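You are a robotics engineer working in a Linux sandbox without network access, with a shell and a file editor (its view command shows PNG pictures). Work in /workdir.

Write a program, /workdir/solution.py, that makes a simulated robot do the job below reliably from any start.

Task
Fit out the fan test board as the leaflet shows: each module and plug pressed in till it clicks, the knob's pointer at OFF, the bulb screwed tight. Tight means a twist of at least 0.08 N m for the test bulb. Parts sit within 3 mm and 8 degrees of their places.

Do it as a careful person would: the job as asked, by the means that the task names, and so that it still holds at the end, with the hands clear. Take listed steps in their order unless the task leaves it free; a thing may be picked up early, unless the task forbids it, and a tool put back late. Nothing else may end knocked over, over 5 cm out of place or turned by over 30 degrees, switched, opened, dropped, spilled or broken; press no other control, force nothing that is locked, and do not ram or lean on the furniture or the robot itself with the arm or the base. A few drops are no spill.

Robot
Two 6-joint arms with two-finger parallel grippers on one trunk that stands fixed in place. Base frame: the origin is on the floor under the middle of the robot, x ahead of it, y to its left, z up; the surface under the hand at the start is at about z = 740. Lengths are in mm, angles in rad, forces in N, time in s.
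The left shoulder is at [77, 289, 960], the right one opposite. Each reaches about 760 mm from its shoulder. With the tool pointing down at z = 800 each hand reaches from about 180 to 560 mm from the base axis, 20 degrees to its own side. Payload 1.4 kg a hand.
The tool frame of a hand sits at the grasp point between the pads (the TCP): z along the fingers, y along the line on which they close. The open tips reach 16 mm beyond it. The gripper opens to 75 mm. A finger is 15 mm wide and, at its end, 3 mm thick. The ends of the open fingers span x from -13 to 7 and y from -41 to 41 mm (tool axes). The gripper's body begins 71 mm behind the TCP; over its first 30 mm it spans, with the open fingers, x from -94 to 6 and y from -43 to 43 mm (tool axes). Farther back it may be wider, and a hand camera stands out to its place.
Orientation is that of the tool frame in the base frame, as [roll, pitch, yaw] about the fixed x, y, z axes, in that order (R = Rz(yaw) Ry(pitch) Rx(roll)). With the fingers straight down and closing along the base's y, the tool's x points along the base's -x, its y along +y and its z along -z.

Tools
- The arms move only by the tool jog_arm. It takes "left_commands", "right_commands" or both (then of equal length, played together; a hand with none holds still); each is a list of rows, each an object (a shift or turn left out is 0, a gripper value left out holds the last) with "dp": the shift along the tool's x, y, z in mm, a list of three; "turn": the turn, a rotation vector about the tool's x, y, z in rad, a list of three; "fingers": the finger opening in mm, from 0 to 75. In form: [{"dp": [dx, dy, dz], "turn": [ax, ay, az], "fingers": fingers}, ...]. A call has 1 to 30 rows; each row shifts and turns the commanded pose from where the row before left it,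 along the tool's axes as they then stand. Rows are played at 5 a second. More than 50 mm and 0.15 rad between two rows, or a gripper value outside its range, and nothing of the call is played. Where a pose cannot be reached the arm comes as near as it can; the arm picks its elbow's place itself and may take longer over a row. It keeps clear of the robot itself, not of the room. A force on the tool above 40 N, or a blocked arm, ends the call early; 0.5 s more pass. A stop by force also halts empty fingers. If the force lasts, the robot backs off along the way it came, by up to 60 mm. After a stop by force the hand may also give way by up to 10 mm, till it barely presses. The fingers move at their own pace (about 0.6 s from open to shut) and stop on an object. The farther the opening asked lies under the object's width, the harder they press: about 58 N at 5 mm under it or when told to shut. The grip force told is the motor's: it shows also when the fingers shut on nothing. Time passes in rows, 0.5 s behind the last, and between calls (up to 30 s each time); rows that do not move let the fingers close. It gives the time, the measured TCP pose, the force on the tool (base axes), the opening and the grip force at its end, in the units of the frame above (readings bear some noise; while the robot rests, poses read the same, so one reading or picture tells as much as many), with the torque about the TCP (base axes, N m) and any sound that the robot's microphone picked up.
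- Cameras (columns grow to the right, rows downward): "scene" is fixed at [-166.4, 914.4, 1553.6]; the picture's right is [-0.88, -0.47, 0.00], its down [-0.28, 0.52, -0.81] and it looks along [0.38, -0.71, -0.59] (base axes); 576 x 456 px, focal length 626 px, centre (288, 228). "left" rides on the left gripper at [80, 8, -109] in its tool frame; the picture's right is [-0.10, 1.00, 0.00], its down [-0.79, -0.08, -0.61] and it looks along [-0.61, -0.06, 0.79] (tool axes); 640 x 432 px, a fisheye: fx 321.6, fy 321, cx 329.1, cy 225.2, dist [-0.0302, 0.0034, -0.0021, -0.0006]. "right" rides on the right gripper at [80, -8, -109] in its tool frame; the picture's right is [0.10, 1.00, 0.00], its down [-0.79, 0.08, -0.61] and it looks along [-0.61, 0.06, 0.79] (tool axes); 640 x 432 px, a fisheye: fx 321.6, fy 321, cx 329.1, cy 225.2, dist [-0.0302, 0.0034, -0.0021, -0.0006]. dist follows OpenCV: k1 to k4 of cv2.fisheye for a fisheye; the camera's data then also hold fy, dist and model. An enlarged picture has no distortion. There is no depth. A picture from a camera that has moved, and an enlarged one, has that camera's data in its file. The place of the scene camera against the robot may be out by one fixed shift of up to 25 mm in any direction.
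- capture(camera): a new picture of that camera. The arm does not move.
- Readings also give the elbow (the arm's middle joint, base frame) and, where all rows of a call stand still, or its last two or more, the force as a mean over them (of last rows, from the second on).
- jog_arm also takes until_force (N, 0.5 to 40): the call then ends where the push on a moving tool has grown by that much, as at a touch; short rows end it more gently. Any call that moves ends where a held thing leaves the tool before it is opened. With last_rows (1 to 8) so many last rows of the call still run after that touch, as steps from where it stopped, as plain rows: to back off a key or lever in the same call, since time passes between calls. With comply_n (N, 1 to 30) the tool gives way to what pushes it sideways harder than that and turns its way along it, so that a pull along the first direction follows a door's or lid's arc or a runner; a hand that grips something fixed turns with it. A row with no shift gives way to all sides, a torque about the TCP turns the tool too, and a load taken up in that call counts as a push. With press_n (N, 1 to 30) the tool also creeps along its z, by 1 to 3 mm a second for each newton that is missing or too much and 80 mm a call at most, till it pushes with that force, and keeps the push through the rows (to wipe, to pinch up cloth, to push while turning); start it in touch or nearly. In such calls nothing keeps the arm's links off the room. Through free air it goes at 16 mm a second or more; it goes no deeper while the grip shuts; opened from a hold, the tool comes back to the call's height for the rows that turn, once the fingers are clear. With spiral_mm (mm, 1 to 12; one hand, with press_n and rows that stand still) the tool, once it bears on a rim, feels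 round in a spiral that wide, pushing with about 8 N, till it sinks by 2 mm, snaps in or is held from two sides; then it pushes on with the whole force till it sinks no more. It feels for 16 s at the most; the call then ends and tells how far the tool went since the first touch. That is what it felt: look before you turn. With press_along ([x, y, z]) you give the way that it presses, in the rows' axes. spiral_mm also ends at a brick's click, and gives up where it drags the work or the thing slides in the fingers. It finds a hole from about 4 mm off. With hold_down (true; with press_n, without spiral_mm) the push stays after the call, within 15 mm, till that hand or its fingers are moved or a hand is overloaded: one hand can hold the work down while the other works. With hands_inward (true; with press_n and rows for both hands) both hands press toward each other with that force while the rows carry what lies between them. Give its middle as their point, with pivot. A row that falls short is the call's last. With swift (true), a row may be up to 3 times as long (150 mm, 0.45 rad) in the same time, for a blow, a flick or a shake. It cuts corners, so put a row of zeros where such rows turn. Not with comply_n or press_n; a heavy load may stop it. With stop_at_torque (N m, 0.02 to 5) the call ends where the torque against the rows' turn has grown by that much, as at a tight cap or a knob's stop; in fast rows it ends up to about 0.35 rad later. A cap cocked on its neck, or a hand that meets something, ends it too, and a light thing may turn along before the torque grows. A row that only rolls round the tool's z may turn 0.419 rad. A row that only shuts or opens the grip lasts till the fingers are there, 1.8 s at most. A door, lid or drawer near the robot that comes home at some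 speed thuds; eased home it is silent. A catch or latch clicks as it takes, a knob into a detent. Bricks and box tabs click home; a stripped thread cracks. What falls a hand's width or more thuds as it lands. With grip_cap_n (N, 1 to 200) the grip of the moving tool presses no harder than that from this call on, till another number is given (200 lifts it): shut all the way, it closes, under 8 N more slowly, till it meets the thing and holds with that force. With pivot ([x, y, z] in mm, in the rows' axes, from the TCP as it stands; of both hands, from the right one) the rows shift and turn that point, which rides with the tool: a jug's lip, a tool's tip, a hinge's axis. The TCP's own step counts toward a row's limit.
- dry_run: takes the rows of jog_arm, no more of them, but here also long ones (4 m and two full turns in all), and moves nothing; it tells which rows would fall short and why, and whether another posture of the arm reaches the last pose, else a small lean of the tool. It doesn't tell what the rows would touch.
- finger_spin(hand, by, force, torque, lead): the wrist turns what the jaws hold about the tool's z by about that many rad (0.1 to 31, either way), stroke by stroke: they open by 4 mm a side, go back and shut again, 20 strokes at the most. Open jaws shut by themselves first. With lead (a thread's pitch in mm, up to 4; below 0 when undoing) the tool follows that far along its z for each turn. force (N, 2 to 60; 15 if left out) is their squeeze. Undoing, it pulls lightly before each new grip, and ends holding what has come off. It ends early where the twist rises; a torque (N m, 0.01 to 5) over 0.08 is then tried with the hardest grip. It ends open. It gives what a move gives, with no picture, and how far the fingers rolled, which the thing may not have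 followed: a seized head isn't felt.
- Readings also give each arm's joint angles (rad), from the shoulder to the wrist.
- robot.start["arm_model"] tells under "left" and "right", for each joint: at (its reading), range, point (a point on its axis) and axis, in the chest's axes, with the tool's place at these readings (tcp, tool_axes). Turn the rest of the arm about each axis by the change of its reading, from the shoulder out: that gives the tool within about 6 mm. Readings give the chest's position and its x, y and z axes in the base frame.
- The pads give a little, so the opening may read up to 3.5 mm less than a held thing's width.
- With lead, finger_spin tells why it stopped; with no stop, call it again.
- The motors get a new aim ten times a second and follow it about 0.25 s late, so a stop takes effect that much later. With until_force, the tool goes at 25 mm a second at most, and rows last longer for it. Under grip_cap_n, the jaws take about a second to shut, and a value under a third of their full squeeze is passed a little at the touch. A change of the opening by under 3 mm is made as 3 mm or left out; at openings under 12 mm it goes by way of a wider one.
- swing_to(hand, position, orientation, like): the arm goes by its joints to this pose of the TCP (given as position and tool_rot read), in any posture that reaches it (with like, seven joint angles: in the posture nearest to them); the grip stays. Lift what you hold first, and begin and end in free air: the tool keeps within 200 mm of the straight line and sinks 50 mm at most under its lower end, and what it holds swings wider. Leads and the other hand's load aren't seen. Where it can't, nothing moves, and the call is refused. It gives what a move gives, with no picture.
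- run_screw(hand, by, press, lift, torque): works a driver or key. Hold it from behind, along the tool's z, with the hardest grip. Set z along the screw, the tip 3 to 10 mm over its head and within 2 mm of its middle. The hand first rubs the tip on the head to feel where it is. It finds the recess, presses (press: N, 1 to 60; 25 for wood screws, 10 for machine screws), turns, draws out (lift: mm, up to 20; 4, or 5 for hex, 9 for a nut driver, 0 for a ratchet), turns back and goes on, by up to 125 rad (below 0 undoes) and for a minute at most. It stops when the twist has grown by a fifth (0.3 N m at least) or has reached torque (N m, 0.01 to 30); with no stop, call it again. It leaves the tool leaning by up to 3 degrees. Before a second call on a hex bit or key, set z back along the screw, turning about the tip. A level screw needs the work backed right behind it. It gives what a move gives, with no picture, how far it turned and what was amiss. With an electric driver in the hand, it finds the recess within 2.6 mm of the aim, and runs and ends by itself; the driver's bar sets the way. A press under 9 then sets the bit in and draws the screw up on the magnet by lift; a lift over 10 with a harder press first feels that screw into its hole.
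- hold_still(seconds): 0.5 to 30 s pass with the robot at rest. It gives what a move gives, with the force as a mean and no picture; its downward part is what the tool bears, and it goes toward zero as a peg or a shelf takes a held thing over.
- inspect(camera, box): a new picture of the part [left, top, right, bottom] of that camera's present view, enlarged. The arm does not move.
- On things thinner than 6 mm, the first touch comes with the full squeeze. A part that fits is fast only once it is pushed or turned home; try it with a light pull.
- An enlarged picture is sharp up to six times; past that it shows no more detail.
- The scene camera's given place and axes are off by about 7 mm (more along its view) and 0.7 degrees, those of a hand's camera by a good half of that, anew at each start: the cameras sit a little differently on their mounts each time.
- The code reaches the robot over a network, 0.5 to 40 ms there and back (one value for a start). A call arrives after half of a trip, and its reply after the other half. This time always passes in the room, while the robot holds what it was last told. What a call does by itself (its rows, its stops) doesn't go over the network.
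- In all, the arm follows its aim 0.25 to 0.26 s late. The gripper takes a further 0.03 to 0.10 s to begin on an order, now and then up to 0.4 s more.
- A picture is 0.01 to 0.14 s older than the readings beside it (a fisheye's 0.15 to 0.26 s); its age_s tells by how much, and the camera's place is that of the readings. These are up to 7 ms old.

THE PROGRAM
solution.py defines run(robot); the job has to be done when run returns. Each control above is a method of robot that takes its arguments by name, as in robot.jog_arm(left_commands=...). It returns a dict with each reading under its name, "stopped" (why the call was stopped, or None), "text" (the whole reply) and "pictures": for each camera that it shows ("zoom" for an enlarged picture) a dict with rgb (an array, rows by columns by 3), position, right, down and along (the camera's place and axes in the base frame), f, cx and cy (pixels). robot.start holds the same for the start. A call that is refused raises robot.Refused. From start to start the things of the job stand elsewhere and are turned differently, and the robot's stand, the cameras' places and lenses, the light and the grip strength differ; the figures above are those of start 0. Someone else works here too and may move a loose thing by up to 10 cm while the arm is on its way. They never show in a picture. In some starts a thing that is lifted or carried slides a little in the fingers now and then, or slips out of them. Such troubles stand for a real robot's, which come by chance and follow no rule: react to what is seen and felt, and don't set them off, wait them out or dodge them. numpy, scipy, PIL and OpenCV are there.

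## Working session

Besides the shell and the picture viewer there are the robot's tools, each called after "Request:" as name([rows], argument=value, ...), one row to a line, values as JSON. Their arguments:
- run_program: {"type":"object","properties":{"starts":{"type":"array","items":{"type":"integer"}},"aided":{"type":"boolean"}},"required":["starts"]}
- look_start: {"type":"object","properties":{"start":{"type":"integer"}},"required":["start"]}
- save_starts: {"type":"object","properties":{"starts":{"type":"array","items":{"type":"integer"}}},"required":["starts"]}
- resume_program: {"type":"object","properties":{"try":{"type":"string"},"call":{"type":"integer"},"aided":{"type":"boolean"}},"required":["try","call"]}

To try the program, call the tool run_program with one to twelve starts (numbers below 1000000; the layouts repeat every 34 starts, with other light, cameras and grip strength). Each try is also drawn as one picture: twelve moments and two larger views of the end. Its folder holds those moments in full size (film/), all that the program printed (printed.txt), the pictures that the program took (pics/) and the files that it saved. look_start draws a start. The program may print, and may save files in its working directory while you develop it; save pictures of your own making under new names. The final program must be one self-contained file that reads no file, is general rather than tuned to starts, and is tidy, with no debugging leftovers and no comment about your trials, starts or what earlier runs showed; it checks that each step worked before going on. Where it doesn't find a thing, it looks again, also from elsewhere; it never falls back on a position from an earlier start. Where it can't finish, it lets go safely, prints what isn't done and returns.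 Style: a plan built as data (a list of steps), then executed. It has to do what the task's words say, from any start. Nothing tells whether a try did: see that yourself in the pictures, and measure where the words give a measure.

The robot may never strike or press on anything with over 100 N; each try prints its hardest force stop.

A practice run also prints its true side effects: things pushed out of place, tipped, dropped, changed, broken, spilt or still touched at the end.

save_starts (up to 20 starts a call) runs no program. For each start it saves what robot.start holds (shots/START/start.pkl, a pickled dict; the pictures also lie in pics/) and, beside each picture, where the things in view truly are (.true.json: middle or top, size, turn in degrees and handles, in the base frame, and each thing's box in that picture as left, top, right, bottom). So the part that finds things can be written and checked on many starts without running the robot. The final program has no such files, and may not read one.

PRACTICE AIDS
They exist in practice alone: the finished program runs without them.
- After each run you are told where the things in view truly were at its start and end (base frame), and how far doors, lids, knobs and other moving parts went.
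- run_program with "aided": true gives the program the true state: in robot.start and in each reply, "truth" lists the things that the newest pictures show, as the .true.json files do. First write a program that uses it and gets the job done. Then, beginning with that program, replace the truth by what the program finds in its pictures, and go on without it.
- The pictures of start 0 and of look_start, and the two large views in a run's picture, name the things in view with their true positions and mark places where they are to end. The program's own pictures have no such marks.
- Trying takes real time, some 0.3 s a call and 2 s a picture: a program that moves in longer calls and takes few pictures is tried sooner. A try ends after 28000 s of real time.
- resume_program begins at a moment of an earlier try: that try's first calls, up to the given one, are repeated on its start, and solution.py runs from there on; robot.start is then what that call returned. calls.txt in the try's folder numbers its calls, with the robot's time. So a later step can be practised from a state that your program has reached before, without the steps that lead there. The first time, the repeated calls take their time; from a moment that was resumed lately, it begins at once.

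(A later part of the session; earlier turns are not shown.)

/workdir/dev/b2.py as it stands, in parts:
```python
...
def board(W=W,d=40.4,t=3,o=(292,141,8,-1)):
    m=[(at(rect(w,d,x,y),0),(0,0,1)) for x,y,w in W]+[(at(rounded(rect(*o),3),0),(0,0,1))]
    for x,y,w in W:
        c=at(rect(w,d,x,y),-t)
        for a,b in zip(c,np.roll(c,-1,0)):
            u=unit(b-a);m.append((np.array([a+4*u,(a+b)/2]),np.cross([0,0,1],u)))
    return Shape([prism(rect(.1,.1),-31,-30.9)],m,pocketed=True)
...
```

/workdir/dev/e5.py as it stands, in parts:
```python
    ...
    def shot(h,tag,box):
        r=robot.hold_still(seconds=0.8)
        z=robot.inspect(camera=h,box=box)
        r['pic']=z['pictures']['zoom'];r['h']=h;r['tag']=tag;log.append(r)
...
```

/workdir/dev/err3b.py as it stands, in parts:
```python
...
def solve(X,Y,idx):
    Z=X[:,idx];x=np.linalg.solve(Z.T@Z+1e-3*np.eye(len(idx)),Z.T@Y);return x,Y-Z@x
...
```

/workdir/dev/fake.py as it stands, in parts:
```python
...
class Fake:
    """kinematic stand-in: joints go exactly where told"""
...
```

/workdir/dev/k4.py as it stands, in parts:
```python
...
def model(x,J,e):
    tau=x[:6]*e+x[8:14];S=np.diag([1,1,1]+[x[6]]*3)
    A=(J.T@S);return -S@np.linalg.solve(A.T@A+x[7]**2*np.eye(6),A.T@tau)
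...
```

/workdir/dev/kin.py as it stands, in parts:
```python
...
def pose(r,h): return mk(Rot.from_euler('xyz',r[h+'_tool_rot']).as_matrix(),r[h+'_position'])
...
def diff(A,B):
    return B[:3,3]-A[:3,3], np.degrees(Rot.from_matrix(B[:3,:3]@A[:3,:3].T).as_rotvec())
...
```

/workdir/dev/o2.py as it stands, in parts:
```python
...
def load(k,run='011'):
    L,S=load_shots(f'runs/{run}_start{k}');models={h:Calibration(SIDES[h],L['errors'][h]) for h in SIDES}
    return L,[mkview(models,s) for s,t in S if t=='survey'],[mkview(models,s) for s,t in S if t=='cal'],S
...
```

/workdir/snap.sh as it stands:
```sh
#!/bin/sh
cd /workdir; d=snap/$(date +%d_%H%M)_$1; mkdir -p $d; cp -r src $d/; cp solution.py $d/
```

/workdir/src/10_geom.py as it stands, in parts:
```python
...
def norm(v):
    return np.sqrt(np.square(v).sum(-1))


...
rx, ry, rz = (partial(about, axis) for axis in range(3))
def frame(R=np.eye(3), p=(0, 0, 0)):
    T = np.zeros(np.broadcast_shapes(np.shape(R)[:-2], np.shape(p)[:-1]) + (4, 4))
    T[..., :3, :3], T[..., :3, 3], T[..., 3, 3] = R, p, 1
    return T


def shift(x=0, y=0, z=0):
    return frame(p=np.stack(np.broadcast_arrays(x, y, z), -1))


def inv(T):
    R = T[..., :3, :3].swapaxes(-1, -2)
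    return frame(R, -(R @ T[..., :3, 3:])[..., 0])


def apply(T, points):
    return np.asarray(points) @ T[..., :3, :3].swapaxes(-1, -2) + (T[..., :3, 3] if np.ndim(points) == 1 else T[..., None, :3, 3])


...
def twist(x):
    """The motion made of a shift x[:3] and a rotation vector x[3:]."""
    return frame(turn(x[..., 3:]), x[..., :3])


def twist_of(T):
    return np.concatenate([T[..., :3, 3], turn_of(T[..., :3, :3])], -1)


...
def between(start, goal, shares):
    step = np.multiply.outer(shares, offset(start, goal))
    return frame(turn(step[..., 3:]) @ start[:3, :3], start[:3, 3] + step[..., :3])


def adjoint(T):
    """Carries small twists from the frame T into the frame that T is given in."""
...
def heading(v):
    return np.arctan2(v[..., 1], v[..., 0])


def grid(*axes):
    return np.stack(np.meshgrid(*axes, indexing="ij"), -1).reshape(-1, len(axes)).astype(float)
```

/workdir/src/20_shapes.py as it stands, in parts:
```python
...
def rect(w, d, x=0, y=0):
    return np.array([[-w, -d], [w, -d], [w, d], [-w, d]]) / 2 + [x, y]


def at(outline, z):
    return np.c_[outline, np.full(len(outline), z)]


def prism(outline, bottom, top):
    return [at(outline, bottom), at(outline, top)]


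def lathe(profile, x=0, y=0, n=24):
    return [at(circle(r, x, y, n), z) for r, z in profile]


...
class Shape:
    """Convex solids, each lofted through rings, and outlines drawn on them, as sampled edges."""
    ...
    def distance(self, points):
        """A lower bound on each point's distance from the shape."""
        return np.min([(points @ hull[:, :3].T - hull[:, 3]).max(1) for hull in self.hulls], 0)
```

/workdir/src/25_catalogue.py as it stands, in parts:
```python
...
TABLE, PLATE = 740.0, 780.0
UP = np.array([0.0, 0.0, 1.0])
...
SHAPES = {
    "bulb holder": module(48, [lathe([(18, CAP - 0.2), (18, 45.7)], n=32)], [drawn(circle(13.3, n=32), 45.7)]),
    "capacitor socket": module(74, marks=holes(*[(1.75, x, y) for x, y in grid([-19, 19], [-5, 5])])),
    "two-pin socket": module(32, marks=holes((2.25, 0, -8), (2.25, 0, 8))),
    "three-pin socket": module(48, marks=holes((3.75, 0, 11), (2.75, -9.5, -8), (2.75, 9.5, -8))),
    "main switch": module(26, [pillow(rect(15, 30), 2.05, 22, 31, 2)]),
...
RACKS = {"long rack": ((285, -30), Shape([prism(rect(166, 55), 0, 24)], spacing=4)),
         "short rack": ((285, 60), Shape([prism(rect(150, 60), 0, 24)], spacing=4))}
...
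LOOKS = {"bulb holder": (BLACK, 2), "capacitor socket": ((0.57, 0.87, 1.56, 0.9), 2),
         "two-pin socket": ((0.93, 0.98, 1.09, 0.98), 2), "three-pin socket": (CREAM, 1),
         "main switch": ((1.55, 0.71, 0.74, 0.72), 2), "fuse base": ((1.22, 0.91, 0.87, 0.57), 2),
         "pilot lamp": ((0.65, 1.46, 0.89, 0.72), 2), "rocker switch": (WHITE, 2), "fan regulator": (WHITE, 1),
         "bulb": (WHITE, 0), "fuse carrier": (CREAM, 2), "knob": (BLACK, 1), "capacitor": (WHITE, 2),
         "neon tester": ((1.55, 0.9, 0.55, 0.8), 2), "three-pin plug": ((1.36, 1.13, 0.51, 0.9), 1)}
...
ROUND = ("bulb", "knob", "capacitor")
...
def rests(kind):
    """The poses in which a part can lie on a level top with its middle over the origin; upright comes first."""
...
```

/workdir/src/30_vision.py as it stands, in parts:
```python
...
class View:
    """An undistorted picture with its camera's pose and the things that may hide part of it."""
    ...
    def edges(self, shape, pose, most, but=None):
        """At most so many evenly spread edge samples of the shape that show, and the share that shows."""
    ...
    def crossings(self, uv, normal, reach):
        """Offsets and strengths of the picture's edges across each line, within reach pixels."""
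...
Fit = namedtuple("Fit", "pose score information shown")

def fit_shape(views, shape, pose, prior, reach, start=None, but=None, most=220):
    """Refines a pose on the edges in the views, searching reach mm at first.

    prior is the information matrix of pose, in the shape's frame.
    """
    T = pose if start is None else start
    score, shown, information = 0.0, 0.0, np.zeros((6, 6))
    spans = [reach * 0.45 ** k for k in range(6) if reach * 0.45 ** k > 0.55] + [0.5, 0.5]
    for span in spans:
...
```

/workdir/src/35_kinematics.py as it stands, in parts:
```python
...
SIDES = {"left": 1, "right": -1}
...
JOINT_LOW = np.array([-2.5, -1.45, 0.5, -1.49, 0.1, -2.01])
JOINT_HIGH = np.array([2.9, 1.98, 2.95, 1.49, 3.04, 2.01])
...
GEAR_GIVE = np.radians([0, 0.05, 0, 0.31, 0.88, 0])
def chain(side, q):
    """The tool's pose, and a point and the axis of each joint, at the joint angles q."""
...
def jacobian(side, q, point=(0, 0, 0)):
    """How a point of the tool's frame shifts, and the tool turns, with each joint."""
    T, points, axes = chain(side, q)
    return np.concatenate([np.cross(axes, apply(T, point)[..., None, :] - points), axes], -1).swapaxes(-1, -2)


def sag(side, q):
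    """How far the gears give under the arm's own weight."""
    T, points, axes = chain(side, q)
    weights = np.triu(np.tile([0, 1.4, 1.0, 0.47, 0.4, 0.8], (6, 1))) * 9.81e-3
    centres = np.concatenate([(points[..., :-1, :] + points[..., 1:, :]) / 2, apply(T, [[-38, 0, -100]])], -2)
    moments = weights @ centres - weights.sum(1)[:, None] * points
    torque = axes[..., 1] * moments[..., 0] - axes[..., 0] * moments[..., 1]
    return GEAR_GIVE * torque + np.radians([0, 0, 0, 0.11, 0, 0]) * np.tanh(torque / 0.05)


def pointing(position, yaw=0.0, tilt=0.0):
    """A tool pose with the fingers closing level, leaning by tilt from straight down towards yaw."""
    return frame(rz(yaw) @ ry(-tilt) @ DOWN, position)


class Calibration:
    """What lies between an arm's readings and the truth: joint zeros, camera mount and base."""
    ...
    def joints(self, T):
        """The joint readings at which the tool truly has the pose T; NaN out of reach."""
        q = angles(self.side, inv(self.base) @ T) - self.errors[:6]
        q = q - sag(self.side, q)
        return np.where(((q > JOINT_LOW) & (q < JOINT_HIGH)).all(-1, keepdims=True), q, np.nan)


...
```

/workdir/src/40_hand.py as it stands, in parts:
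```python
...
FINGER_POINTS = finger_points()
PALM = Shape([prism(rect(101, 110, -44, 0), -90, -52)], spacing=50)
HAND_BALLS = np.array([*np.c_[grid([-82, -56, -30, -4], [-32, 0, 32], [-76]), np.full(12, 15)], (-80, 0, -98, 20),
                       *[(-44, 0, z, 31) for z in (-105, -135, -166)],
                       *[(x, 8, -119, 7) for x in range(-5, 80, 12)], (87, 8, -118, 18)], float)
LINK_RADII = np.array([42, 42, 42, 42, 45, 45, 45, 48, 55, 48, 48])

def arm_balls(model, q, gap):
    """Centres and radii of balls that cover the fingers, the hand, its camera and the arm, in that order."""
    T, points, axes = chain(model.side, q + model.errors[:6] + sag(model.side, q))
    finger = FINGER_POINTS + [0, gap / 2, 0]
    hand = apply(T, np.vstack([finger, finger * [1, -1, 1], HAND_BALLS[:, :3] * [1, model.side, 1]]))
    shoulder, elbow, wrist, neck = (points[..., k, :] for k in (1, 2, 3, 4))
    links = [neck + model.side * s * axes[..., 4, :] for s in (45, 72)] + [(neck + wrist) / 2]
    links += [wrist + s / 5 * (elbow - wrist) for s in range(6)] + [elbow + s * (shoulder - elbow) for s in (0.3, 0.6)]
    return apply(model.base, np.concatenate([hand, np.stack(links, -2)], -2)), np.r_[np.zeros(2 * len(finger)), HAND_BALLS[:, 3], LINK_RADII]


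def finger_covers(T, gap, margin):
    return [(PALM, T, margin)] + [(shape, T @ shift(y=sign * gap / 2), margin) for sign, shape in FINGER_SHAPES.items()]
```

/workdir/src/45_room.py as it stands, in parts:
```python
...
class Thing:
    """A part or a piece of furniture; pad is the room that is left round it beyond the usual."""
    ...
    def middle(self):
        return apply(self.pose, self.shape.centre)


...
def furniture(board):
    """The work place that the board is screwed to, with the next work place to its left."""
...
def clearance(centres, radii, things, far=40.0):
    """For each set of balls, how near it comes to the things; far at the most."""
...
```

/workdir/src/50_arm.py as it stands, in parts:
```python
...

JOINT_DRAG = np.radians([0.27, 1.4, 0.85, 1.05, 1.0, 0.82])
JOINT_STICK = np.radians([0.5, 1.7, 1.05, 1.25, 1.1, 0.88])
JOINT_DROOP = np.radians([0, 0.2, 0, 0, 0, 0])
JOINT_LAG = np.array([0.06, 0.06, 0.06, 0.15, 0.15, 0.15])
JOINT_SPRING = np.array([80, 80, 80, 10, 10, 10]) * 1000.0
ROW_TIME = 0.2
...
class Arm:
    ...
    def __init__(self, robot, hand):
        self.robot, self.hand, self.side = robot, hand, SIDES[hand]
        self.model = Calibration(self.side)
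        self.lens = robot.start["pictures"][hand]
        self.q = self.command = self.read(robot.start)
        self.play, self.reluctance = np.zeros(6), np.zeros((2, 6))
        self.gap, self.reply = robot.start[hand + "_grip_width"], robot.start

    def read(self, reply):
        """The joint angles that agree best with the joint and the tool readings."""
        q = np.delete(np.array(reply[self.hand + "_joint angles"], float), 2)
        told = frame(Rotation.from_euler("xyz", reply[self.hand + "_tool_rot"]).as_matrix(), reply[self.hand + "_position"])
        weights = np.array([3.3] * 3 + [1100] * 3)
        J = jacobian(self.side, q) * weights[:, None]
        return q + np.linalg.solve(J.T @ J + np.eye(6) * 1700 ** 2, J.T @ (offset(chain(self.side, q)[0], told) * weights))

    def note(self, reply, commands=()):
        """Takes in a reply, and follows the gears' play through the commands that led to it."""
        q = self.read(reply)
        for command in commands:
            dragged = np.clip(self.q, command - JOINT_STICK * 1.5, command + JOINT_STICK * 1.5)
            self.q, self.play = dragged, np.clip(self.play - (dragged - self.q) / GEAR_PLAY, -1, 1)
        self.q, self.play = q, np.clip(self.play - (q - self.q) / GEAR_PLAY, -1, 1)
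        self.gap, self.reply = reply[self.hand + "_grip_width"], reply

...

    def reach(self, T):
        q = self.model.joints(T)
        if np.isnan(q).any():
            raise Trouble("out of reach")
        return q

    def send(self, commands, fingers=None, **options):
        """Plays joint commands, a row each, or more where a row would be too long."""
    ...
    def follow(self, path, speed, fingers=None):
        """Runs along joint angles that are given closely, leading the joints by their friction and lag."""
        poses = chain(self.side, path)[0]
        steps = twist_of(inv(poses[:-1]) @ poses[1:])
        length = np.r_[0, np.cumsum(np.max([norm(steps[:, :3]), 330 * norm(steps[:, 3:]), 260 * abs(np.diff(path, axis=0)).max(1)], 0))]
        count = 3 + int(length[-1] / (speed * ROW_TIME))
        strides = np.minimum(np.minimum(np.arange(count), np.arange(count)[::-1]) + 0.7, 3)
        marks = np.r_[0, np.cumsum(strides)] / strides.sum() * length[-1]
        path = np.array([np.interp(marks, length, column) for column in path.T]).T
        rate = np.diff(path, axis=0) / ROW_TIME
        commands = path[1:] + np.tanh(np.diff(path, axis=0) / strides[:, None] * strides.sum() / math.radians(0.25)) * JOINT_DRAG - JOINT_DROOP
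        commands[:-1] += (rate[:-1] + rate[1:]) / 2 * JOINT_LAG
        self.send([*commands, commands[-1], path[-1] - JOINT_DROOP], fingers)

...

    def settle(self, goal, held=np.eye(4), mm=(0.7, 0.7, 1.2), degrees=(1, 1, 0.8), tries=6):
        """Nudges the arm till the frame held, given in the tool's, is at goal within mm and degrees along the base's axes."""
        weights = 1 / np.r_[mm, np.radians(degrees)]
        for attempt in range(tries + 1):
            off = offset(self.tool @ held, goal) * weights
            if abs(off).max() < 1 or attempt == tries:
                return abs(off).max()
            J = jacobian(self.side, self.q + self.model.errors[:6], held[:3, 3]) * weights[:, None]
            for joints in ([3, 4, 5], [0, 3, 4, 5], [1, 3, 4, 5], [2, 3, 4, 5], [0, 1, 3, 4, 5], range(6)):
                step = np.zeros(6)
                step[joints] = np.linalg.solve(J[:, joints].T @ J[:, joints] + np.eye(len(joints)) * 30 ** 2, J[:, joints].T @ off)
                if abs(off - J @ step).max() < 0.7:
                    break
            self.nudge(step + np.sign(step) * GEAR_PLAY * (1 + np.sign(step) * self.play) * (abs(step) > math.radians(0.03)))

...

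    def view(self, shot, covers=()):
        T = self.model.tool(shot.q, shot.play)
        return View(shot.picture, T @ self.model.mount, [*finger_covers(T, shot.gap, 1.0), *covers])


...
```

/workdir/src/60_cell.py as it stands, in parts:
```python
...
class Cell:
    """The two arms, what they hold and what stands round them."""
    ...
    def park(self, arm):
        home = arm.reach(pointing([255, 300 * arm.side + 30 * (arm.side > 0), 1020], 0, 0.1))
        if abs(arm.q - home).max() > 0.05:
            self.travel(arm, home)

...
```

```bash
cd /workdir; ./snap.sh detect; cat > dev/m1.py <<'E'
from dev.lib import *
def torque(side,q):
    T, points, axes = chain(side, q)
    weights = np.triu(np.tile([0, 1.4, 1.0, 0.47, 0.4, 0.8], (6, 1))) * 9.81e-3
    centres = np.concatenate([(points[..., :-1, :] + points[..., 1:, :]) / 2, apply(T, [[-38, 0, -100]])], -2)
    moments = weights @ centres - weights.sum(1)[:, None] * points
    return axes[..., 1] * moments[..., 0] - axes[..., 0] * moments[..., 1]
if __name__=='__main__':
  allr=[[] for j in range(6)];per=[]
  for k in (0,1,5,6,7,8,9,10,12,14,15,18):
    M=pickle.load(open(f'runs/011_start{k}/log.pkl','rb'))['moves']
    for h in SIDES:
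        m=[x for x in M if x[0]==h];q0,q1,q=(np.array([x[i] for x in m]) for i in (1,3,4));tau=torque(SIDES[h],q1);row=[]
        for j in range(6):
            d=q1[:,j]-q0[:,j];ok=abs(d)>np.radians(2);s=np.sign(d[ok]);short=np.degrees(q1-q)[ok,j]
            row+=[np.median(short[s>0]),-np.median(short[s<0])]
            allr[j].append(np.c_[s,tau[ok,j],abs(d[ok])/abs(q1-q0).max(1)[ok],short,short-np.where(s>0,row[-2],-row[-1])])
        per.append(row)
  per=np.array(per);print(per[:10]);print('mean',per.mean(0));print('sd  ',per.std(0))
  for j in range(6):
    R=np.vstack(allr[j]);s,t,r,y,w=R.T;A=np.c_[s,np.ones(len(s)),s*abs(t),t,s*r];c=np.linalg.lstsq(A,y,rcond=None)[0]
    print(j,'coef s,1,s|t|,t,s*rate',c,'sd %.2f resid %.2f within-arm %.2f'%(y.std(),(y-A@c).std(),w.std()),'tau',t.min().round(1),t.max().round(1))
E
python3 -m dev.m1
```

```text
[[ 0.13  0.15  0.5  -0.09 -0.15  0.46  0.16  0.21  0.28  0.25  0.21  0.12]
 [ 0.07  0.21  0.47 -0.23 -0.21  0.43  0.5   0.25 -0.04 -0.13 -0.1   0.09]
 [ 0.03  0.1   0.35  0.05 -0.39  0.36  0.02 -0.18  0.11  0.36  0.18  0.08]
 [ 0.11  0.19  0.42  0.17 -0.02  0.34  0.21  0.17  0.16  0.21  0.08  0.41]
 [ 0.28  0.15  0.63 -0.15 -0.23  0.6   0.3  -0.09  0.18  0.19  0.02 -0.18]
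 [ 0.26  0.18  0.28  0.31 -0.21  0.12  0.24  0.08  0.24  0.05  0.01 -0.12]
 [ 0.15  0.18  0.18  0.21  0.3   0.1   0.16  0.45  0.02  0.13  0.06  0.17]
 [ 0.24  0.07  0.15  0.21  0.15  0.08 -0.15  0.19  0.25  0.28  0.15  0.08]
 [ 0.21  0.12  0.43  0.13 -0.05  0.41  0.26  0.35  0.13  0.19  0.23  0.04]
 [ 0.19  0.11  0.45  0.28  0.02  0.39  0.16  0.34  0.19  0.05  0.02 -0.14]]
mean [ 0.17  0.15  0.4   0.11 -0.03  0.38  0.16  0.16  0.12  0.13  0.07  0.06]
sd   [0.09 0.05 0.13 0.2  0.19 0.2  0.16 0.2  0.11 0.12 0.12 0.14]
0 coef s,1,s|t|,t,s*rate [ 0.2   0.01  0.    0.   -0.06] sd 0.21 resid 0.12 within-arm 0.10 tau 0.0 0.0
1 coef s,1,s|t|,t,s*rate [-0.64  0.33  0.1  -0.04  0.02] sd 0.46 resid 0.27 within-arm 0.37 tau 3.5 14.2
2 coef s,1,s|t|,t,s*rate [-0.67  0.31  0.13 -0.09  0.2 ] sd 0.49 resid 0.46 within-arm 0.43 tau 4.8 6.4
3 coef s,1,s|t|,t,s*rate [ 0.04  0.05  0.21 -0.04  0.1 ] sd 0.44 resid 0.39 within-arm 0.36 tau -0.5 1.1
4 coef s,1,s|t|,t,s*rate [ 0.08 -0.01  0.01 -0.13  0.08] sd 0.21 resid 0.16 within-arm 0.12 tau -0.3 0.3
5 coef s,1,s|t|,t,s*rate [-0.01  0.01 -9.98 -7.51  0.1 ] sd 0.20 resid 0.18 within-arm 0.14 tau -0.0 0.0
```

```bash
cd /workdir; for d in runs/010* runs/011*; do echo $d $(stat -c %y $d/solution.py | cut -c12-19) $(stat -c %y $d/pics/$(ls $d/pics | head -1) | cut -c12-19) $(stat -c %y $d/log.pkl | cut -c12-19) $(stat -c %y $d/film.png | cut -c12-19); done; sed -n 10,16p runs/011_start0/calls.txt
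```

```text
runs/010_start15 21:48:58 00:00:00 21:50:30 00:00:00
runs/010_start3 21:48:57 00:00:00 21:52:23 00:00:00
runs/011_start0 22:06:21 00:00:00 22:12:03 00:00:00
runs/011_start1 22:07:52 00:00:00 22:12:32 00:00:00
runs/011_start10 22:04:56 00:00:00 22:10:53 00:00:00
runs/011_start12 22:06:07 00:00:00 22:11:43 00:00:00
runs/011_start14 22:07:52 00:00:00 22:11:22 00:00:00
runs/011_start15 22:06:08 00:00:00 22:11:40 00:00:00
runs/011_start18 22:07:28 00:00:00 22:12:28 00:00:00
runs/011_start5 22:04:55 00:00:00 22:10:58 00:00:00
runs/011_start6 22:04:48 00:00:00 22:10:52 00:00:00
runs/011_start7 22:07:40 00:00:00 22:12:32 00:00:00
runs/011_start8 22:06:19 00:00:00 22:11:44 00:00:00
runs/011_start9 22:04:54 00:00:00 22:10:54 00:00:00
10 18.6 s jog_arm
11 18.6 s inspect
12 21.6 s jog_arm
13 21.6 s inspect
14 27.9 s jog_arm
15 27.9 s inspect
16 31.0 s jog_arm
```

```bash
cd /workdir; python3 - <<'E'
s=open('src/30_vision.py').read()
a=s.index('def fit_shape')
s=s[:a]+'''def fit_shape(views, shape, pose, prior, reach, but=None, most=220, riders=()):
    """Refines a pose on the edges in the views, searching reach mm at first.

    prior is the information matrix of pose, in the shape's frame; riders are things that move with it.
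    """
    members = [(shape, np.eye(4), but)] + [(t.shape, inv(pose) @ t.pose, t.pose) for t in riders]
    T, score, shown, information = pose, 0.0, 0.0, np.zeros((6, 6))
    for stage, span in enumerate([reach * 0.45 ** k for k in range(6) if reach * 0.45 ** k > 0.55] + [0.5, 0.5]):
        if stage % 2 == 0:
            samples = [[view.edges(s, T @ place, most if s is shape else 90, own) for s, place, own in members] for view in views]
            shown = max(sample[0][1] for sample in samples)
        rows = []
        for view, sample in zip(views, samples):
            lines = [view.lines(s, T @ place, index) for (s, place, _), (index, _) in zip(members, sample)]
            uv, normal = (np.vstack([line[k] for line in lines]) for k in (0, 1))
            if len(uv) >= 8:
                pixels = max(span * view.f / norm(apply(T, shape.centre) - view.eye), 2.2)
                slopes = np.vstack([line[2] @ adjoint(inv(member[1])) for line, member in zip(lines, members)])
                rows.append((slopes, *view.crossings(uv, normal, pixels * 1.3), pixels / 2))
        if not rows:
            return Fit(T, 0.0, np.zeros((6, 6)), 0.0)
        x, away = np.zeros(6), twist_of(inv(pose) @ T)
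        for _ in range(5):
            information, push, hits = np.zeros((6, 6)), np.zeros(6), []
            for slopes, offsets, strength, sigma in rows:
                w = strength * np.exp(-0.5 * ((offsets - (slopes @ x)[:, None]) / sigma) ** 2)
                total = w.sum(1)
                goal = (w * offsets).sum(1) / (total + 1e-9)
                weight = total / (total + 0.2) / (4 * sigma ** 2)
                information += slopes.T @ (slopes * weight[:, None])
                push += slopes.T @ (goal * weight)
                hits.append(w.max(1))
            x = np.linalg.solve(information + prior, push - prior @ away)
        T = T @ twist(x)
        score = float(np.concatenate(hits).mean())
    return Fit(T, score, information, shown)


'''
open('src/30_vision.py','w').write(s)

s=open('src/35_kinematics.py').read()
s=s.replace('''def sag(side, q):
    """How far the gears give under the arm's own weight."""
''','''def load(side, q):
    """The torques (N m) of the arm's own weight."""
''').replace('''    torque = axes[..., 1] * moments[..., 0] - axes[..., 0] * moments[..., 1]
''','''    return axes[..., 1] * moments[..., 0] - axes[..., 0] * moments[..., 1]


def sag(side, q):
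    """How far the gears give under that weight."""
    torque = load(side, q)
''')
open('src/35_kinematics.py','w').write(s)

s=open('src/40_hand.py').read()
s=s.replace("PALM = Shape([prism(rect(101, 110, -44, 0), -90, -52)], spacing=50)","PALM = Shape([prism(rect(101, 110, -44, 0), -90, -52), lathe([(31, -200), (31, -88)], -44, 0, 8)], spacing=1e4)")
s=s.replace('''def arm_balls''','''def hand_balls(T, gap, side):
    """Centres and radii of balls that cover the fingers and the hand with its camera."""
    across = np.multiply.outer(gap, [[0, 0.5, 0]])
    fingers = np.concatenate([FINGER_POINTS + across, FINGER_POINTS * [1, -1, 1] - across], -2)
    centres = np.concatenate([apply(T, fingers), apply(T, HAND_BALLS[:, :3] * [1, side, 1])], -2)
    return centres, np.r_[np.zeros(2 * len(FINGER_POINTS)), HAND_BALLS[:, 3]]


def arm_balls''')
s=s.replace('''    """Centres and radii of balls that cover the fingers, the hand, its camera and the arm, in that order."""''','''    """The same for the hand and the whole arm."""''')
s=s.replace('''    finger = FINGER_POINTS + [0, gap / 2, 0]
    hand = apply(T, np.vstack([finger, finger * [1, -1, 1], HAND_BALLS[:, :3] * [1, model.side, 1]]))
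''','''    hand, radii = hand_balls(T, gap, model.side)
''').replace("np.r_[np.zeros(2 * len(finger)), HAND_BALLS[:, 3], LINK_RADII]","np.r_[radii, LINK_RADII]")
open('src/40_hand.py','w').write(s)

s=open('src/50_arm.py').read()
s=s.replace('''JOINT_DRAG = np.radians([0.27, 1.4, 0.85, 1.05, 1.0, 0.82])
JOINT_STICK = np.radians([0.5, 1.7, 1.05, 1.25, 1.1, 0.88])
JOINT_DROOP = np.radians([0, 0.2, 0, 0, 0, 0])
''','''JOINT_DRAG = np.radians([0.42, 0.76, 0.3, 1.08, 1.08, 0.86])
LOAD_DRAG = np.radians([0, 0.1, 0.13, 0.2, 0.2, 0])
LOAD_DROOP = np.radians([0, 0.028, 0.035, 0, 0, 0])
JOINT_STICK = np.radians([0.1, 0.1, 0.1, 0.05, 0.02, 0.02])
''')
s=s.replace("JOINT_SPRING = np.array([80, 80, 80, 10, 10, 10]) * 1000.0","JOINT_SPRING = np.array([80, 80, 80, 10, 10, 10])")
s=s.replace("command - JOINT_STICK * 1.5, command + JOINT_STICK * 1.5)","command - self.drag(q) * 1.5, command + self.drag(q) * 1.5)")
s=s.replace('''    def reach(self, T):''','''    def drag(self, q):
        """How far each joint trails its command."""
        return JOINT_DRAG + LOAD_DRAG * abs(load(self.side, q))

    def holding(self, q):
        """The command under which the joints rest at q with no pull either way."""
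        return q - LOAD_DROOP * load(self.side, q)

    def reach(self, T):''')
a=s.index("        commands = path[1:] + np.tanh");b=s.index("    def settle")
s=s[:a]+'''        way = np.tanh(np.diff(path, axis=0) / strides[:, None] * strides.sum() / math.radians(0.2))
        drag = self.drag(path[1:]) + np.where(way > 0, *self.reluctance[::-1])
        commands = self.holding(path[1:]) + way * drag
        commands[:-1] += (rate[:-1] + rate[1:]) / 2 * JOINT_LAG
        self.send([*commands, commands[-1], self.holding(path[-1])], fingers)
        if speed < 100:
            self.learn(path[0], path[-1], 0.25)

    def glide(self, goal, speed=60.0, fingers=None):
        """Moves the tool straight to the pose goal."""
        self.follow(self.reach(between(self.tool, goal, np.linspace(0, 1, 12))), speed, fingers)

    def learn(self, before, goal, rate):
        """Takes a shortfall in free air as a sign of more friction."""
        way = np.sign(goal - before) * (abs(goal - before) > math.radians(0.04))
        index = (way > 0).astype(int), np.arange(6)
        self.reluctance[index] = np.clip(self.reluctance[index] + rate * np.clip(way * (goal - self.q), -0.006, 0.006), -0.008, 0.01)

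    def nudge(self, step):
        """Turns the joints by small angles against their friction."""
        way, before = np.sign(step) * (abs(step) > math.radians(0.04)), self.q
        kick = self.holding(before) + way * (abs(step) + self.drag(before) + JOINT_STICK + np.where(way > 0, *self.reluctance[::-1]))
        self.send([kick, kick, kick, self.holding(before + step)])
        self.learn(before, before + step, 0.45)

    def pushing(self, T, point, force, torque=(0, 0, 0)):
        """The command under which the tool, held at the pose T, presses with a force (N) through a point of its frame."""
        q = self.reach(T)
        effort = np.r_[np.divide(force, 1000), torque] @ jacobian(self.side, q + self.model.errors[:6], point)
        return self.holding(q) + effort * (1 / JOINT_SPRING + GEAR_GIVE)

'''+s[b:]
s=s.replace('''    def view(self, shot, covers=()):
        T = self.model.tool(shot.q, shot.play)
        return View(shot.picture, T @ self.model.mount, [*finger_covers(T, shot.gap, 1.0), *covers])
''','''    def view(self, shot, tool=None):
        tool = self.model.tool(shot.q, shot.play) if tool is None else tool
        return View(shot.picture, tool @ self.model.mount, finger_covers(tool, shot.gap, 1.0), self.white)
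''').replace("self.lens = robot.start[\"pictures\"][hand]","self.lens, self.white = robot.start[\"pictures\"][hand], np.ones(3)")
open('src/50_arm.py','w').write(s)

s=open('src/60_cell.py').read()
s=s.replace('''        home = arm.reach(pointing([255, 300 * arm.side + 30 * (arm.side > 0), 1020], 0, 0.1))
''','''        home = np.radians([-7 * (arm.side > 0), -14, 107, 76, 90, 0])
''')
open('src/60_cell.py','w').write(s)
E
cat > src/55_grasp.py <<'E'
# ---------------------------------------------------------------- ways to hold a part

Grasps = namedtuple("Grasps", "tools widths costs")
CAP_HOLDS = [(22.3, 5), (23.9, 5), (25.5, 5), (13, 4)]

# For each kind: the (height, finger depth) pairs at which it may be held, the firmest first, and the y of its side faces.
HOLDS = {"bulb holder": ([(37, 7), (37, 5), (21.5, 3)], 0), "bulb": ([(49.5, 8), (49.5, 5)], 0),
         "fuse carrier": ([(24, 6), (24, 2.5)], 0), "knob": ([(11.5, 7), (12, 4)], 0),
         "capacitor": ([(41, 6), (41, 3.5), (33, 5)], 0), "neon tester": ([(28, 7), (28, 3.5)], 0),
         "three-pin plug": ([(29, 7), (29, 4)], -6)}


@cache
def grasps(kind):
    """Tool poses in the part's frame, by the bearing of the fingers' line (rows), with widths and costs."""
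    shape, (holds, side_y) = SHAPES[kind], HOLDS.get(kind, (CAP_HOLDS, 0))
    count = 24 if kind in ROUND or kind == "bulb holder" else 4
    bearing, tilt, choice = grid(np.arange(count) * 2 * np.pi / count, np.radians(np.arange(-172.5, 181, 7.5)), range(len(holds))).T
    height, depth = np.array(holds)[choice.astype(int)].T
    across = rz(bearing)[..., 1]
    line = np.arange(-45, 45.1, 0.5)
    centres = np.c_[np.zeros_like(height), side_y * across[:, 0] ** 2, height]
    lines = {tuple(key) for key in np.c_[centres, across]}
    spans = {key: line[shape.distance(key[:3] + np.outer(line, key[3:])) < 0.05][[0, -1]] for key in lines}
    low, high = np.array([spans[tuple(key)] for key in np.c_[centres, across]]).T
    tools = pointing(centres + across * (low + high)[:, None] / 2, bearing, tilt) @ shift(z=depth - 16)
    free = clearance(*hand_balls(tools, high - low + 5, 1), [Thing(kind, np.eye(4))], 3) > 0
    useful = (abs(tilt) < 1.2) | (np.round(np.degrees(tilt) / 7.5) % 2 == 0)
    costs = np.where(free & useful & (high - low < 62), 0.12 * choice + 0.5 * (depth < 4), np.inf)
    return Grasps(tools.reshape(count, -1, 4, 4), (high - low).reshape(count, -1), costs.reshape(count, -1))


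def steady(part):
    """Poses over the origin in which a part may be set down for a new grip."""
    if part.kind == "capacitor":
        lying = rests("capacitor")[1]
        roll = heading(lying[2, :2]) - heading(part.pose[2, :2])
        return lying @ frame(rz(roll + np.radians([0, -30, 30])))
    poses = np.array(rests(part.kind))
    upright = (poses[:, 2, 2] > 0.99) & (part.kind not in ("fuse carrier", "neon tester"))
    sideways = (abs(poses[:, 2, 2]) < 0.35) & (part.kind != "bulb") & (part.pose[2, 2] < 0.9 or not upright.any())
    return poses[upright | sideways]


E
cat > src/65_plan.py <<'E'
# ---------------------------------------------------------------- choosing grips

Seat = namedtuple("Seat", "pose depth")
Move = namedtuple("Move", "cost arm grip width goal seated")
REGRIP = 3.0


def grip_costs(cell, arm, part, tools, widths, rise, seated):
    """How awkward it is for the arm to come straight down from rise mm above to each of the tool poses."""
    costs = np.full(tools.shape[:-2], np.inf)
    lean, roll = np.arccos(np.clip(-tools[..., 2, 2], -1, 1)), abs(tools[..., 2, 1])
    index = np.nonzero((lean < 1.25) & (roll < (0.05 if seated else 0.36)) & np.isfinite(widths))
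    q, above = arm.model.joints(np.array([tools[index], shift(z=rise) @ tools[index]]))
    spare = np.minimum(np.minimum(q, above) - JOINT_LOW, JOINT_HIGH - np.maximum(q, above))
    good = spare.min(1) > 0.04
    index, q, spare = tuple(k[good] for k in index), q[good], spare[good]
    things = [t for t in cell.fixed + cell.parts if t is not part]
    floors = [t for t in things if t.kind in ("table", "board") or t.kind in RACKS or seated and norm(t.pose[:2, 3] - tools[index][:1, :2, 3]).sum() < 0]
    for chunk in np.array_split(np.arange(len(q)), 1 + len(q) // 1500):
        where = tuple(k[chunk] for k in index)
        centres, radii = arm_balls(arm.model, q[chunk], np.broadcast_to(widths, costs.shape)[where] + (4 if seated else 8))
        fingers = clearance(centres[:, radii == 0], 0, things, 8)
        sideways = clearance(centres[:, radii == 0] + 5 * UP, 0, things, 8)
        body = clearance(centres[:, radii > 0], radii[radii > 0], things, 20)
        cost = (0.9 * lean[where] ** 2 + 4 * roll[where] ** 2 + 0.6 * np.exp(-spare[chunk] / 0.15).sum(1)
                + 1.5 * np.exp(-sideways / 2.5) + 1.2 * np.exp(-body / 7))
        costs[where] = np.where((fingers > (0.8 if seated else 1.5)) & (body > 3), cost, np.inf)
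    return costs


def free_spots(cell, part, count=7):
    """Places on the table, spread out, with room for a part and the fingers."""
    places = apply(cell.board, at(grid(np.arange(-300, 301, 15), np.arange(-225, 60, 15)), TABLE - PLATE + 16))
    others = [t for t in cell.fixed + cell.parts if t is not part and t.kind != "table"]
    room = clearance(places[:, None], part.shape.radius, others, 45)
    merit = np.where(room > 6, room - 0.25 * np.maximum(340 - places[:, 0], 0) - 0.06 * abs(places[:, 1]), -np.inf)
    chosen = []
    while len(chosen) < count and np.isfinite(merit.max()):
        chosen.append(places[merit.argmax()] * [1, 1, 0] + TABLE * UP)
        merit[norm(places[:, :2] - chosen[-1][:2]) < 70] = -np.inf
    return np.array(chosen)


def next_move(cell, part, seat, shunned=()):
    """The best way to take a part to its seat, or else to a place from which it can be taken there."""
    tools, widths, costs = grasps(part.kind)
    count, order = len(tools), LOOKS[part.kind][1] or len(tools)
    widths = np.where(np.isfinite(costs), widths, np.inf)
    picks, ends, twins = [], [], []
    for arm in cell.arms:
        picks.append(costs + grip_costs(cell, arm, part, part.pose @ tools, widths, 45, False))
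        for other, grip in shunned:
            picks[-1] += (other is arm) * 2 * np.exp(-norm(twist_of(inv(grip) @ tools)[..., 3:]) / 0.3)
        direct = grip_costs(cell, arm, part, seat.pose @ tools, widths, seat.depth + 22, True)
        alike = np.array([np.roll(direct, -k * count // order, 0) for k in range(order)])
        ends.append(alike.min(0))
        twins.append(alike.argmin(0))
    picks, ends = np.array(picks), np.array(ends)
    a, *g = best = np.unravel_index(np.argmin(picks + ends), picks.shape)
    g = tuple(g)
    move = Move((picks + ends)[best], cell.arms[a], tools[g], widths[g], seat.pose @ frame(rz(twins[a][g] * 2 * np.pi / order)), True)
    if move.cost < REGRIP + 1.2 or np.isinf(picks).all():
        return move
    yaws = rz(np.arange(12) * np.pi / 6)
    places = np.array([frame(yaws, spot) @ rest for spot in free_spots(cell, part) for rest in steady(part)]).reshape(-1, 4, 4)
    for hops in (1, 2):
        used = np.isfinite(picks) | np.isfinite(ends) if hops == 1 else np.isfinite([costs, costs]) & (costs < 0.1)
        used |= np.isfinite(picks) | np.isfinite(ends)
        there = np.full((len(places),) + picks.shape, np.inf, np.float32)
        for a, arm in enumerate(cell.arms):
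            there[:, a, used[a]] = grip_costs(cell, arm, part, places[:, None] @ tools[used[a]], widths[used[a]], 45, False)
        onward = ends
        for _ in range(hops):
            left = (there + costs + onward).min((1, 2, 3)) + REGRIP
            totals = there + left[:, None, None, None]
            onward = np.minimum(ends, totals.min(0))
        p, a, *g = best = np.unravel_index(np.argmin(totals + picks), totals.shape)
        if (totals + picks)[best] < move.cost:
            move = Move((totals + picks)[best], cell.arms[a], tools[tuple(g)], widths[tuple(g)], places[p], False)
        if np.isfinite(move.cost):
            break
    return move


# The leaflet's order: each part's kind, its place on the board, how high its foot ends above the plate, and how deep it goes in.
Step = namedtuple("Step", "kind x y z depth")
PLAN = [Step("bulb holder", -104, 35, -16, 16), Step("capacitor socket", -24, 35, -16, 16),
        Step("two-pin socket", 52, 35, -16, 16), Step("three-pin socket", 116, 35, -16, 16),
        Step("main switch", -116, -35, -16, 16), Step("fuse base", -80, -35, -16, 16), Step("pilot lamp", -44, -35, -16, 16),
        Step("rocker switch", -4, -35, -16, 16), Step("rocker switch", 27, -35, -16, 16), Step("rocker switch", 58, -35, -16, 16),
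        Step("fan regulator", 116, -35, -16, 16),
        Step("bulb", -104, 35, 14, 16),
        Step("fuse carrier", -80, -35, -2, 13), Step("knob", 116, -35, 11.5, 10.5),
        Step("capacitor", -43, 35, -1, 12), Step("capacitor", -5, 35, -1, 12),
        Step("neon tester", 52, 35, -5.2, 16.2), Step("three-pin plug", 116, 35, -5.3, 16.3)]


E
sed -i '/^    floors = \[t for t in things/d' src/65_plan.py
cat > dev/g1.py <<'E'
from dev.fake import *
def cell_for(k):
    b,R,F,E,A=pickle.load(open(f'/workdir/tmp/found{k}.pkl','rb'));c=Cell(Fake(k));c.board=b
    for a in c.arms:a.model=Calibration(a.side,E[a.hand])
    c.fixed=furniture(b)+[Thing(n,p,RACKS[n][1]) for n,p in R];c.parts=[Thing(n,p) for n,p in F];return c
def desc(T):
    z=T[:3,2];return '%d@%d%s'%(np.degrees(np.arccos(-z[2])),np.degrees(heading(z)) if z[2]>-.999 else np.degrees(heading(-T[:3,0])),'h' if T[2,0]>.05 else '')
if __name__=='__main__':
  for k in [int(a) for a in sys.argv[1:]]:
    c=cell_for(k);done=[];t=time.time();out=[]
    for s in PLAN:
        seat=Seat(c.board@shift(s.x,s.y,s.z),s.depth);o=s.kind[:9]+':'
        part=min((p for p in c.parts if p.kind==s.kind and p not in done),key=lambda p:next_move(c,p,seat).cost if s.kind in('rocker switch','capacitor') else 0)
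        for hop in range(4):
            m=next_move(c,part,seat)
            if np.isinf(m.cost): o+=' FAIL';break
            o+=' %s%.1f[%s>%s]'%(m.arm.hand[0].upper(),m.cost,desc(part.pose@m.grip),desc(m.goal@m.grip));part.pose=m.goal
            if m.seated:break
        part.pose=seat.pose;done.append(part);out.append(o)
    print(k,c.board[:2,3].round(),'%.0fs'%(time.time()-t),' | '.join(out))
E
python3 -m dev.g1 0 7 15
```

```text
0 [478.  24.] 17s bulb hold: L0.4[15@-11>14@-15] | capacitor: L0.9[14@-8>14@-90] | two-pin s: R0.8[16@126>14@0] | three-pin: L3.9[3@-171>0@-90] R0.6[14@90>14@0] | main swit: L1.4[38@-101>37@-90] | fuse base: L0.4[0@-53>0@-90] | pilot lam: L0.5[7@-59>0@-90] | rocker sw: L0.5[13@-6>7@-90] | rocker sw: R0.6[10@73>14@89] | rocker sw: R2.1[9@-141h>7@-90h] | fan regul: L1.0[18@79>22@-90] | bulb: R1.4[45@44>45@44] | fuse carr: FAIL | knob: L4.3[14@12h>14@44h] R0.3[0@-30>0@119] | capacitor: R0.8[24@5>29@29] | capacitor: FAIL | neon test: R0.6[21@-44>22@0] | three-pin: R0.6[5@178h>7@89h]
7 [577.  34.] 21s bulb hold: L0.9[30@34>29@-14] | capacitor: FAIL | two-pin s: R1.6[38@-10>37@0] | three-pin: L4.6[3@-1>0@30] R1.3[29@30>29@0] | main swit: L0.7[17@-92>14@0] | fuse base: L0.7[8@-140h>7@-89h] | pilot lam: R2.3[38@-74>37@0] | rocker sw: L0.9[17@51>22@0] | rocker sw: R1.5[32@6>37@90] | rocker sw: R1.3[21@113h>22@90h] | fan regul: R1.6[37@87>37@0] | bulb: R2.3[59@27>59@45] | fuse carr: L2.4[30@52h>59@-89] | knob: R0.6[22@82>22@15] | capacitor: FAIL | capacitor: FAIL | neon test: R1.5[41@3>37@0] | three-pin: R5.7[36@-1>37@119] R1.1[29@-60>29@0]
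15 [578.  29.] 22s bulb hold: L0.9[29@63>29@-30] | capacitor: FAIL | two-pin s: FAIL | three-pin: L4.8[18@16>14@-90] R1.3[29@90>29@0] | main swit: L1.5[38@-26>37@-90] | fuse base: L0.7[7@102h>7@-90h] | pilot lam: FAIL | rocker sw: L1.1[19@19>22@0] | rocker sw: R1.6[37@-75>37@89] | rocker sw: FAIL | fan regul: R0.8[19@16>22@0] | bulb: R2.7[61@44>59@44] | fuse carr: R6.1[15@-9>14@29] L2.1[37@29h>52@-90] | knob: R1.4[29@2>29@-45] | capacitor: FAIL | capacitor: FAIL | neon test: R1.4[38@-67>37@0] | three-pin: R4.5[0@28>0@-60] R1.0[29@119>29@0]
```

```bash
cd /workdir
cat > dev/g2.py <<'E'
from dev.g1 import *
def why(c,arm,part,T,widths,rise,seated,n=4):
    lean=np.arccos(np.clip(-T[...,2,2],-1,1));ok=(lean<1.25)&(abs(T[...,2,1])<(.05 if seated else .36))&np.isfinite(widths)
    T=T[ok];w=widths[ok];q=arm.model.joints(T);qa=arm.model.joints(shift(z=rise)@T);g=np.isfinite(q).all(1);g2=g&np.isfinite(qa).all(1)
    print('  ',arm.hand,'cands',len(T),'ik',g.sum(),'ik above',g2.sum())
    if not g2.any():return
    T,w,q=T[g2],w[g2],q[g2];C,r=arm_balls(arm.model,q,w+(4 if seated else 8));th=[t for t in c.fixed+c.parts if t is not part]
    F=np.array([clearance(C[:,r==0],0,[t]) for t in th]);B=np.array([clearance(C[:,r>0],r[r>0],[t]) for t in th])
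    for i in np.argsort(-np.minimum(F.min(0),B.min(0)-2))[:n]:
        print('     ',desc(T[i]),'finger %.1f %s'%(F[:,i].min(),th[F[:,i].argmin()].kind),'body %.1f %s'%(B[:,i].min(),th[B[:,i].argmin()].kind),np.degrees(q[i]).round())
def at_step(k,n):
    c=cell_for(k);done=[]
    for s in PLAN[:n]:
        p=[p for p in c.parts if p.kind==s.kind and p not in done][0];p.pose=c.board@shift(s.x,s.y,s.z);done.append(p)
    s=PLAN[n];return c,[p for p in c.parts if p.kind==s.kind and p not in done],Seat(c.board@shift(s.x,s.y,s.z),s.depth)
if __name__=='__main__':
  for k,n in [(0,12),(0,15),(7,1),(7,14),(15,2),(15,6)]:
    c,ps,seat=at_step(k,n);part=ps[0];tools,widths,costs=grasps(part.kind);widths=np.where(np.isfinite(costs),widths,np.inf)
    print(k,PLAN[n].kind,part.middle.round(),'PICK')
    for a in c.arms:why(c,a,part,part.pose@tools,widths,45,False,2)
    print('  SEAT')
    for a in c.arms:why(c,a,part,seat.pose@tools,widths,seat.depth+22,True,2)
E
python3 -m dev.g2
```

```text
0 fuse carrier [377.  48. 747.] PICK
   left cands 56 ik 14 ik above 12
      38@-26 finger -1.2 board body 40.0 beam [ 41.  31. 130. -17.  97.   6.]
      53@-28 finger -0.1 table body -0.2 table [ 42.  34. 143. -48. 100.   4.]
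   right cands 56 ik 36 ik above 36
      8@-11h finger 1.6 board body 40.0 beam [ 56.  52.  81.  43.  97. -94.]
      23@-23h finger 1.5 board body 40.0 beam [ 61.  55.  81.  41. 112. -89.]
  SEAT
   left cands 152 ik 70 ik above 68
      0@-90 finger 8.5 fuse base body 30.0 bulb [ 31.  47.  76.  58.  88. -60.]
      0@89 finger 8.5 fuse base body 23.7 bulb [ 21.  39.  91.  52.  88. 110.]
   right cands 152 ik 28 ik above 24
      29@0 finger 5.6 fuse base body 40.0 beam [ 51.  60.  52.  47. 112.  48.]
      29@89 finger 5.6 fuse base body 37.3 bulb [ 43.  59.  56.  43.  68. -42.]
0 capacitor [568.  32. 751.] PICK
   left cands 156 ik 0 ik above 0
   right cands 156 ik 15 ik above 15
      31@47 finger -9.6 board body -3.5 capacitor [ 34.  74.  39.  36.  83. -27.]
      31@47 finger -10.7 board body -5.1 capacitor [ 34.  75.  37.  36.  83. -27.]
  SEAT
   left cands 1368 ik 372 ik above 343
      22@-90 finger 16.1 capacitor body 28.4 bulb [ 27.  61.  47.  62.  68. -62.]
      22@-90 finger 15.8 capacitor body 30.8 bulb [ 27.  60.  47.  63.  68. -62.]
   right cands 1368 ik 232 ik above 215
      45@89 finger 21.9 capacitor socket body 40.0 beam [ 28.  54.  65.  35.  51. -53.]
      52@89 finger 21.7 capacitor socket body 23.1 three-pin socket [ 26.  52.  73.  24.  44. -51.]
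7 capacitor socket [429.  22. 754.] PICK
   left cands 114 ik 63 ik above 60
      0@22 finger 20.7 table body 40.0 beam [33. 59. 63. 58. 88. 54.]
      6@20 finger 20.1 table body 40.0 beam [35. 54. 71. 50. 94. 56.]
   right cands 114 ik 27 ik above 27
      6@20 finger 20.1 table body 40.0 beam [39. 64. 52. 59. 90. 20.]
      14@21 finger 19.3 table body 40.0 beam [40. 55. 69. 44. 93. 20.]
  SEAT
   left cands 114 ik 3 ik above 3
      67@-89 finger 1.6 board body 0.5 table [ 10.  78.  36.  40.  24. -65.]
      67@-89 finger -0.0 board body -1.1 table [ 10.  78.  36.  40.  24. -65.]
   right cands 114 ik 0 ik above 0
7 capacitor [ 417. -219.  752.] PICK
   left cands 234 ik 49 ik above 47
      37@-80 finger 3.2 table body 36.2 neon tester [ 53.  68.  53.  23.  71. -34.]
      45@-82 finger 2.8 table body 25.8 table [ 51.  63.  66.   8.  67. -33.]
   right cands 234 ik 166 ik above 163
      5@3 finger 6.4 table body 40.0 beam [ 21.  36. 111.  30.  90. -67.]
      5@3 finger 6.4 table body 40.0 beam [  7.  33. 117.  27.  89.  99.]
  SEAT
   left cands 1368 ik 129 ik above 125
      67@15 finger 21.7 capacitor socket body 24.3 board [ 33.  51.  91. -20. 133.  23.]
      59@30 finger 21.6 capacitor socket body 24.4 board [ 34.  58.  66.  18. 141.  46.]
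   right cands 1368 ik 60 ik above 53
      52@30 finger 21.0 bulb body 35.1 rocker switch [34. 62. 58.  8. 92.  5.]
      59@15 finger 20.4 bulb body 31.6 board [ 38.  61.  66.  -4. 108.  15.]
15 two-pin socket [ 742. -321.  754.] PICK
   left cands 228 ik 0 ik above 0
   right cands 228 ik 6 ik above 6
      59@-34 finger -7.8 bulb body -22.9 short rack [  6.  78.  45.   5. 127.  25.]
      59@-34 finger -7.3 bulb body -22.9 short rack [  6.  78.  45.   5. 127.  25.]
  SEAT
   left cands 228 ik 12 ik above 12
      59@0 finger 1.4 board body 4.8 fuse carrier [ 37.  62.  71.  -6. 121.  20.]
      45@0 finger 1.4 board body 40.0 beam [ 35.  70.  44.  27. 113.  25.]
   right cands 228 ik 18 ik above 15
      37@0 finger 1.6 board body 40.0 beam [ 31.  68.  45.  34. 110.  26.]
      59@0 finger 1.4 board body 5.2 fuse carrier [ 34.  56.  83. -14. 121.  20.]
15 pilot lamp [681.  17. 755.] PICK
   left cands 228 ik 9 ik above 9
      52@-10 finger -1.3 two-pin socket body -23.6 board [ 27.  75.  46.   9. 103.   9.]
      67@-10 finger -6.5 board body -24.2 table [ 28.  70.  69. -25. 106.   5.]
   right cands 228 ik 3 ik above 3
      67@-10 finger -6.5 board body -24.2 table [ 37.  85.  35.   2. 135.  24.]
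      67@-10 finger -8.1 board body -25.8 table [ 37.  85.  35.   2. 135.  24.]
  SEAT
   left cands 228 ik 75 ik above 73
      7@-90h finger 3.7 board body 40.0 beam [ 18.  64.  48.  66.  82. 107.]
      14@-90h finger 2.8 fuse base body 33.9 bulb holder [ 16.  62.  55.  59.  75. 105.]
   right cands 228 ik 27 ik above 24
      37@0 finger 1.3 fuse base body 40.0 beam [ 43.  70.  40.  41. 116.  38.]
      45@0 finger 1.0 fuse base body 32.7 fan regulator [ 45.  63.  57.  24. 122.  36.]
```

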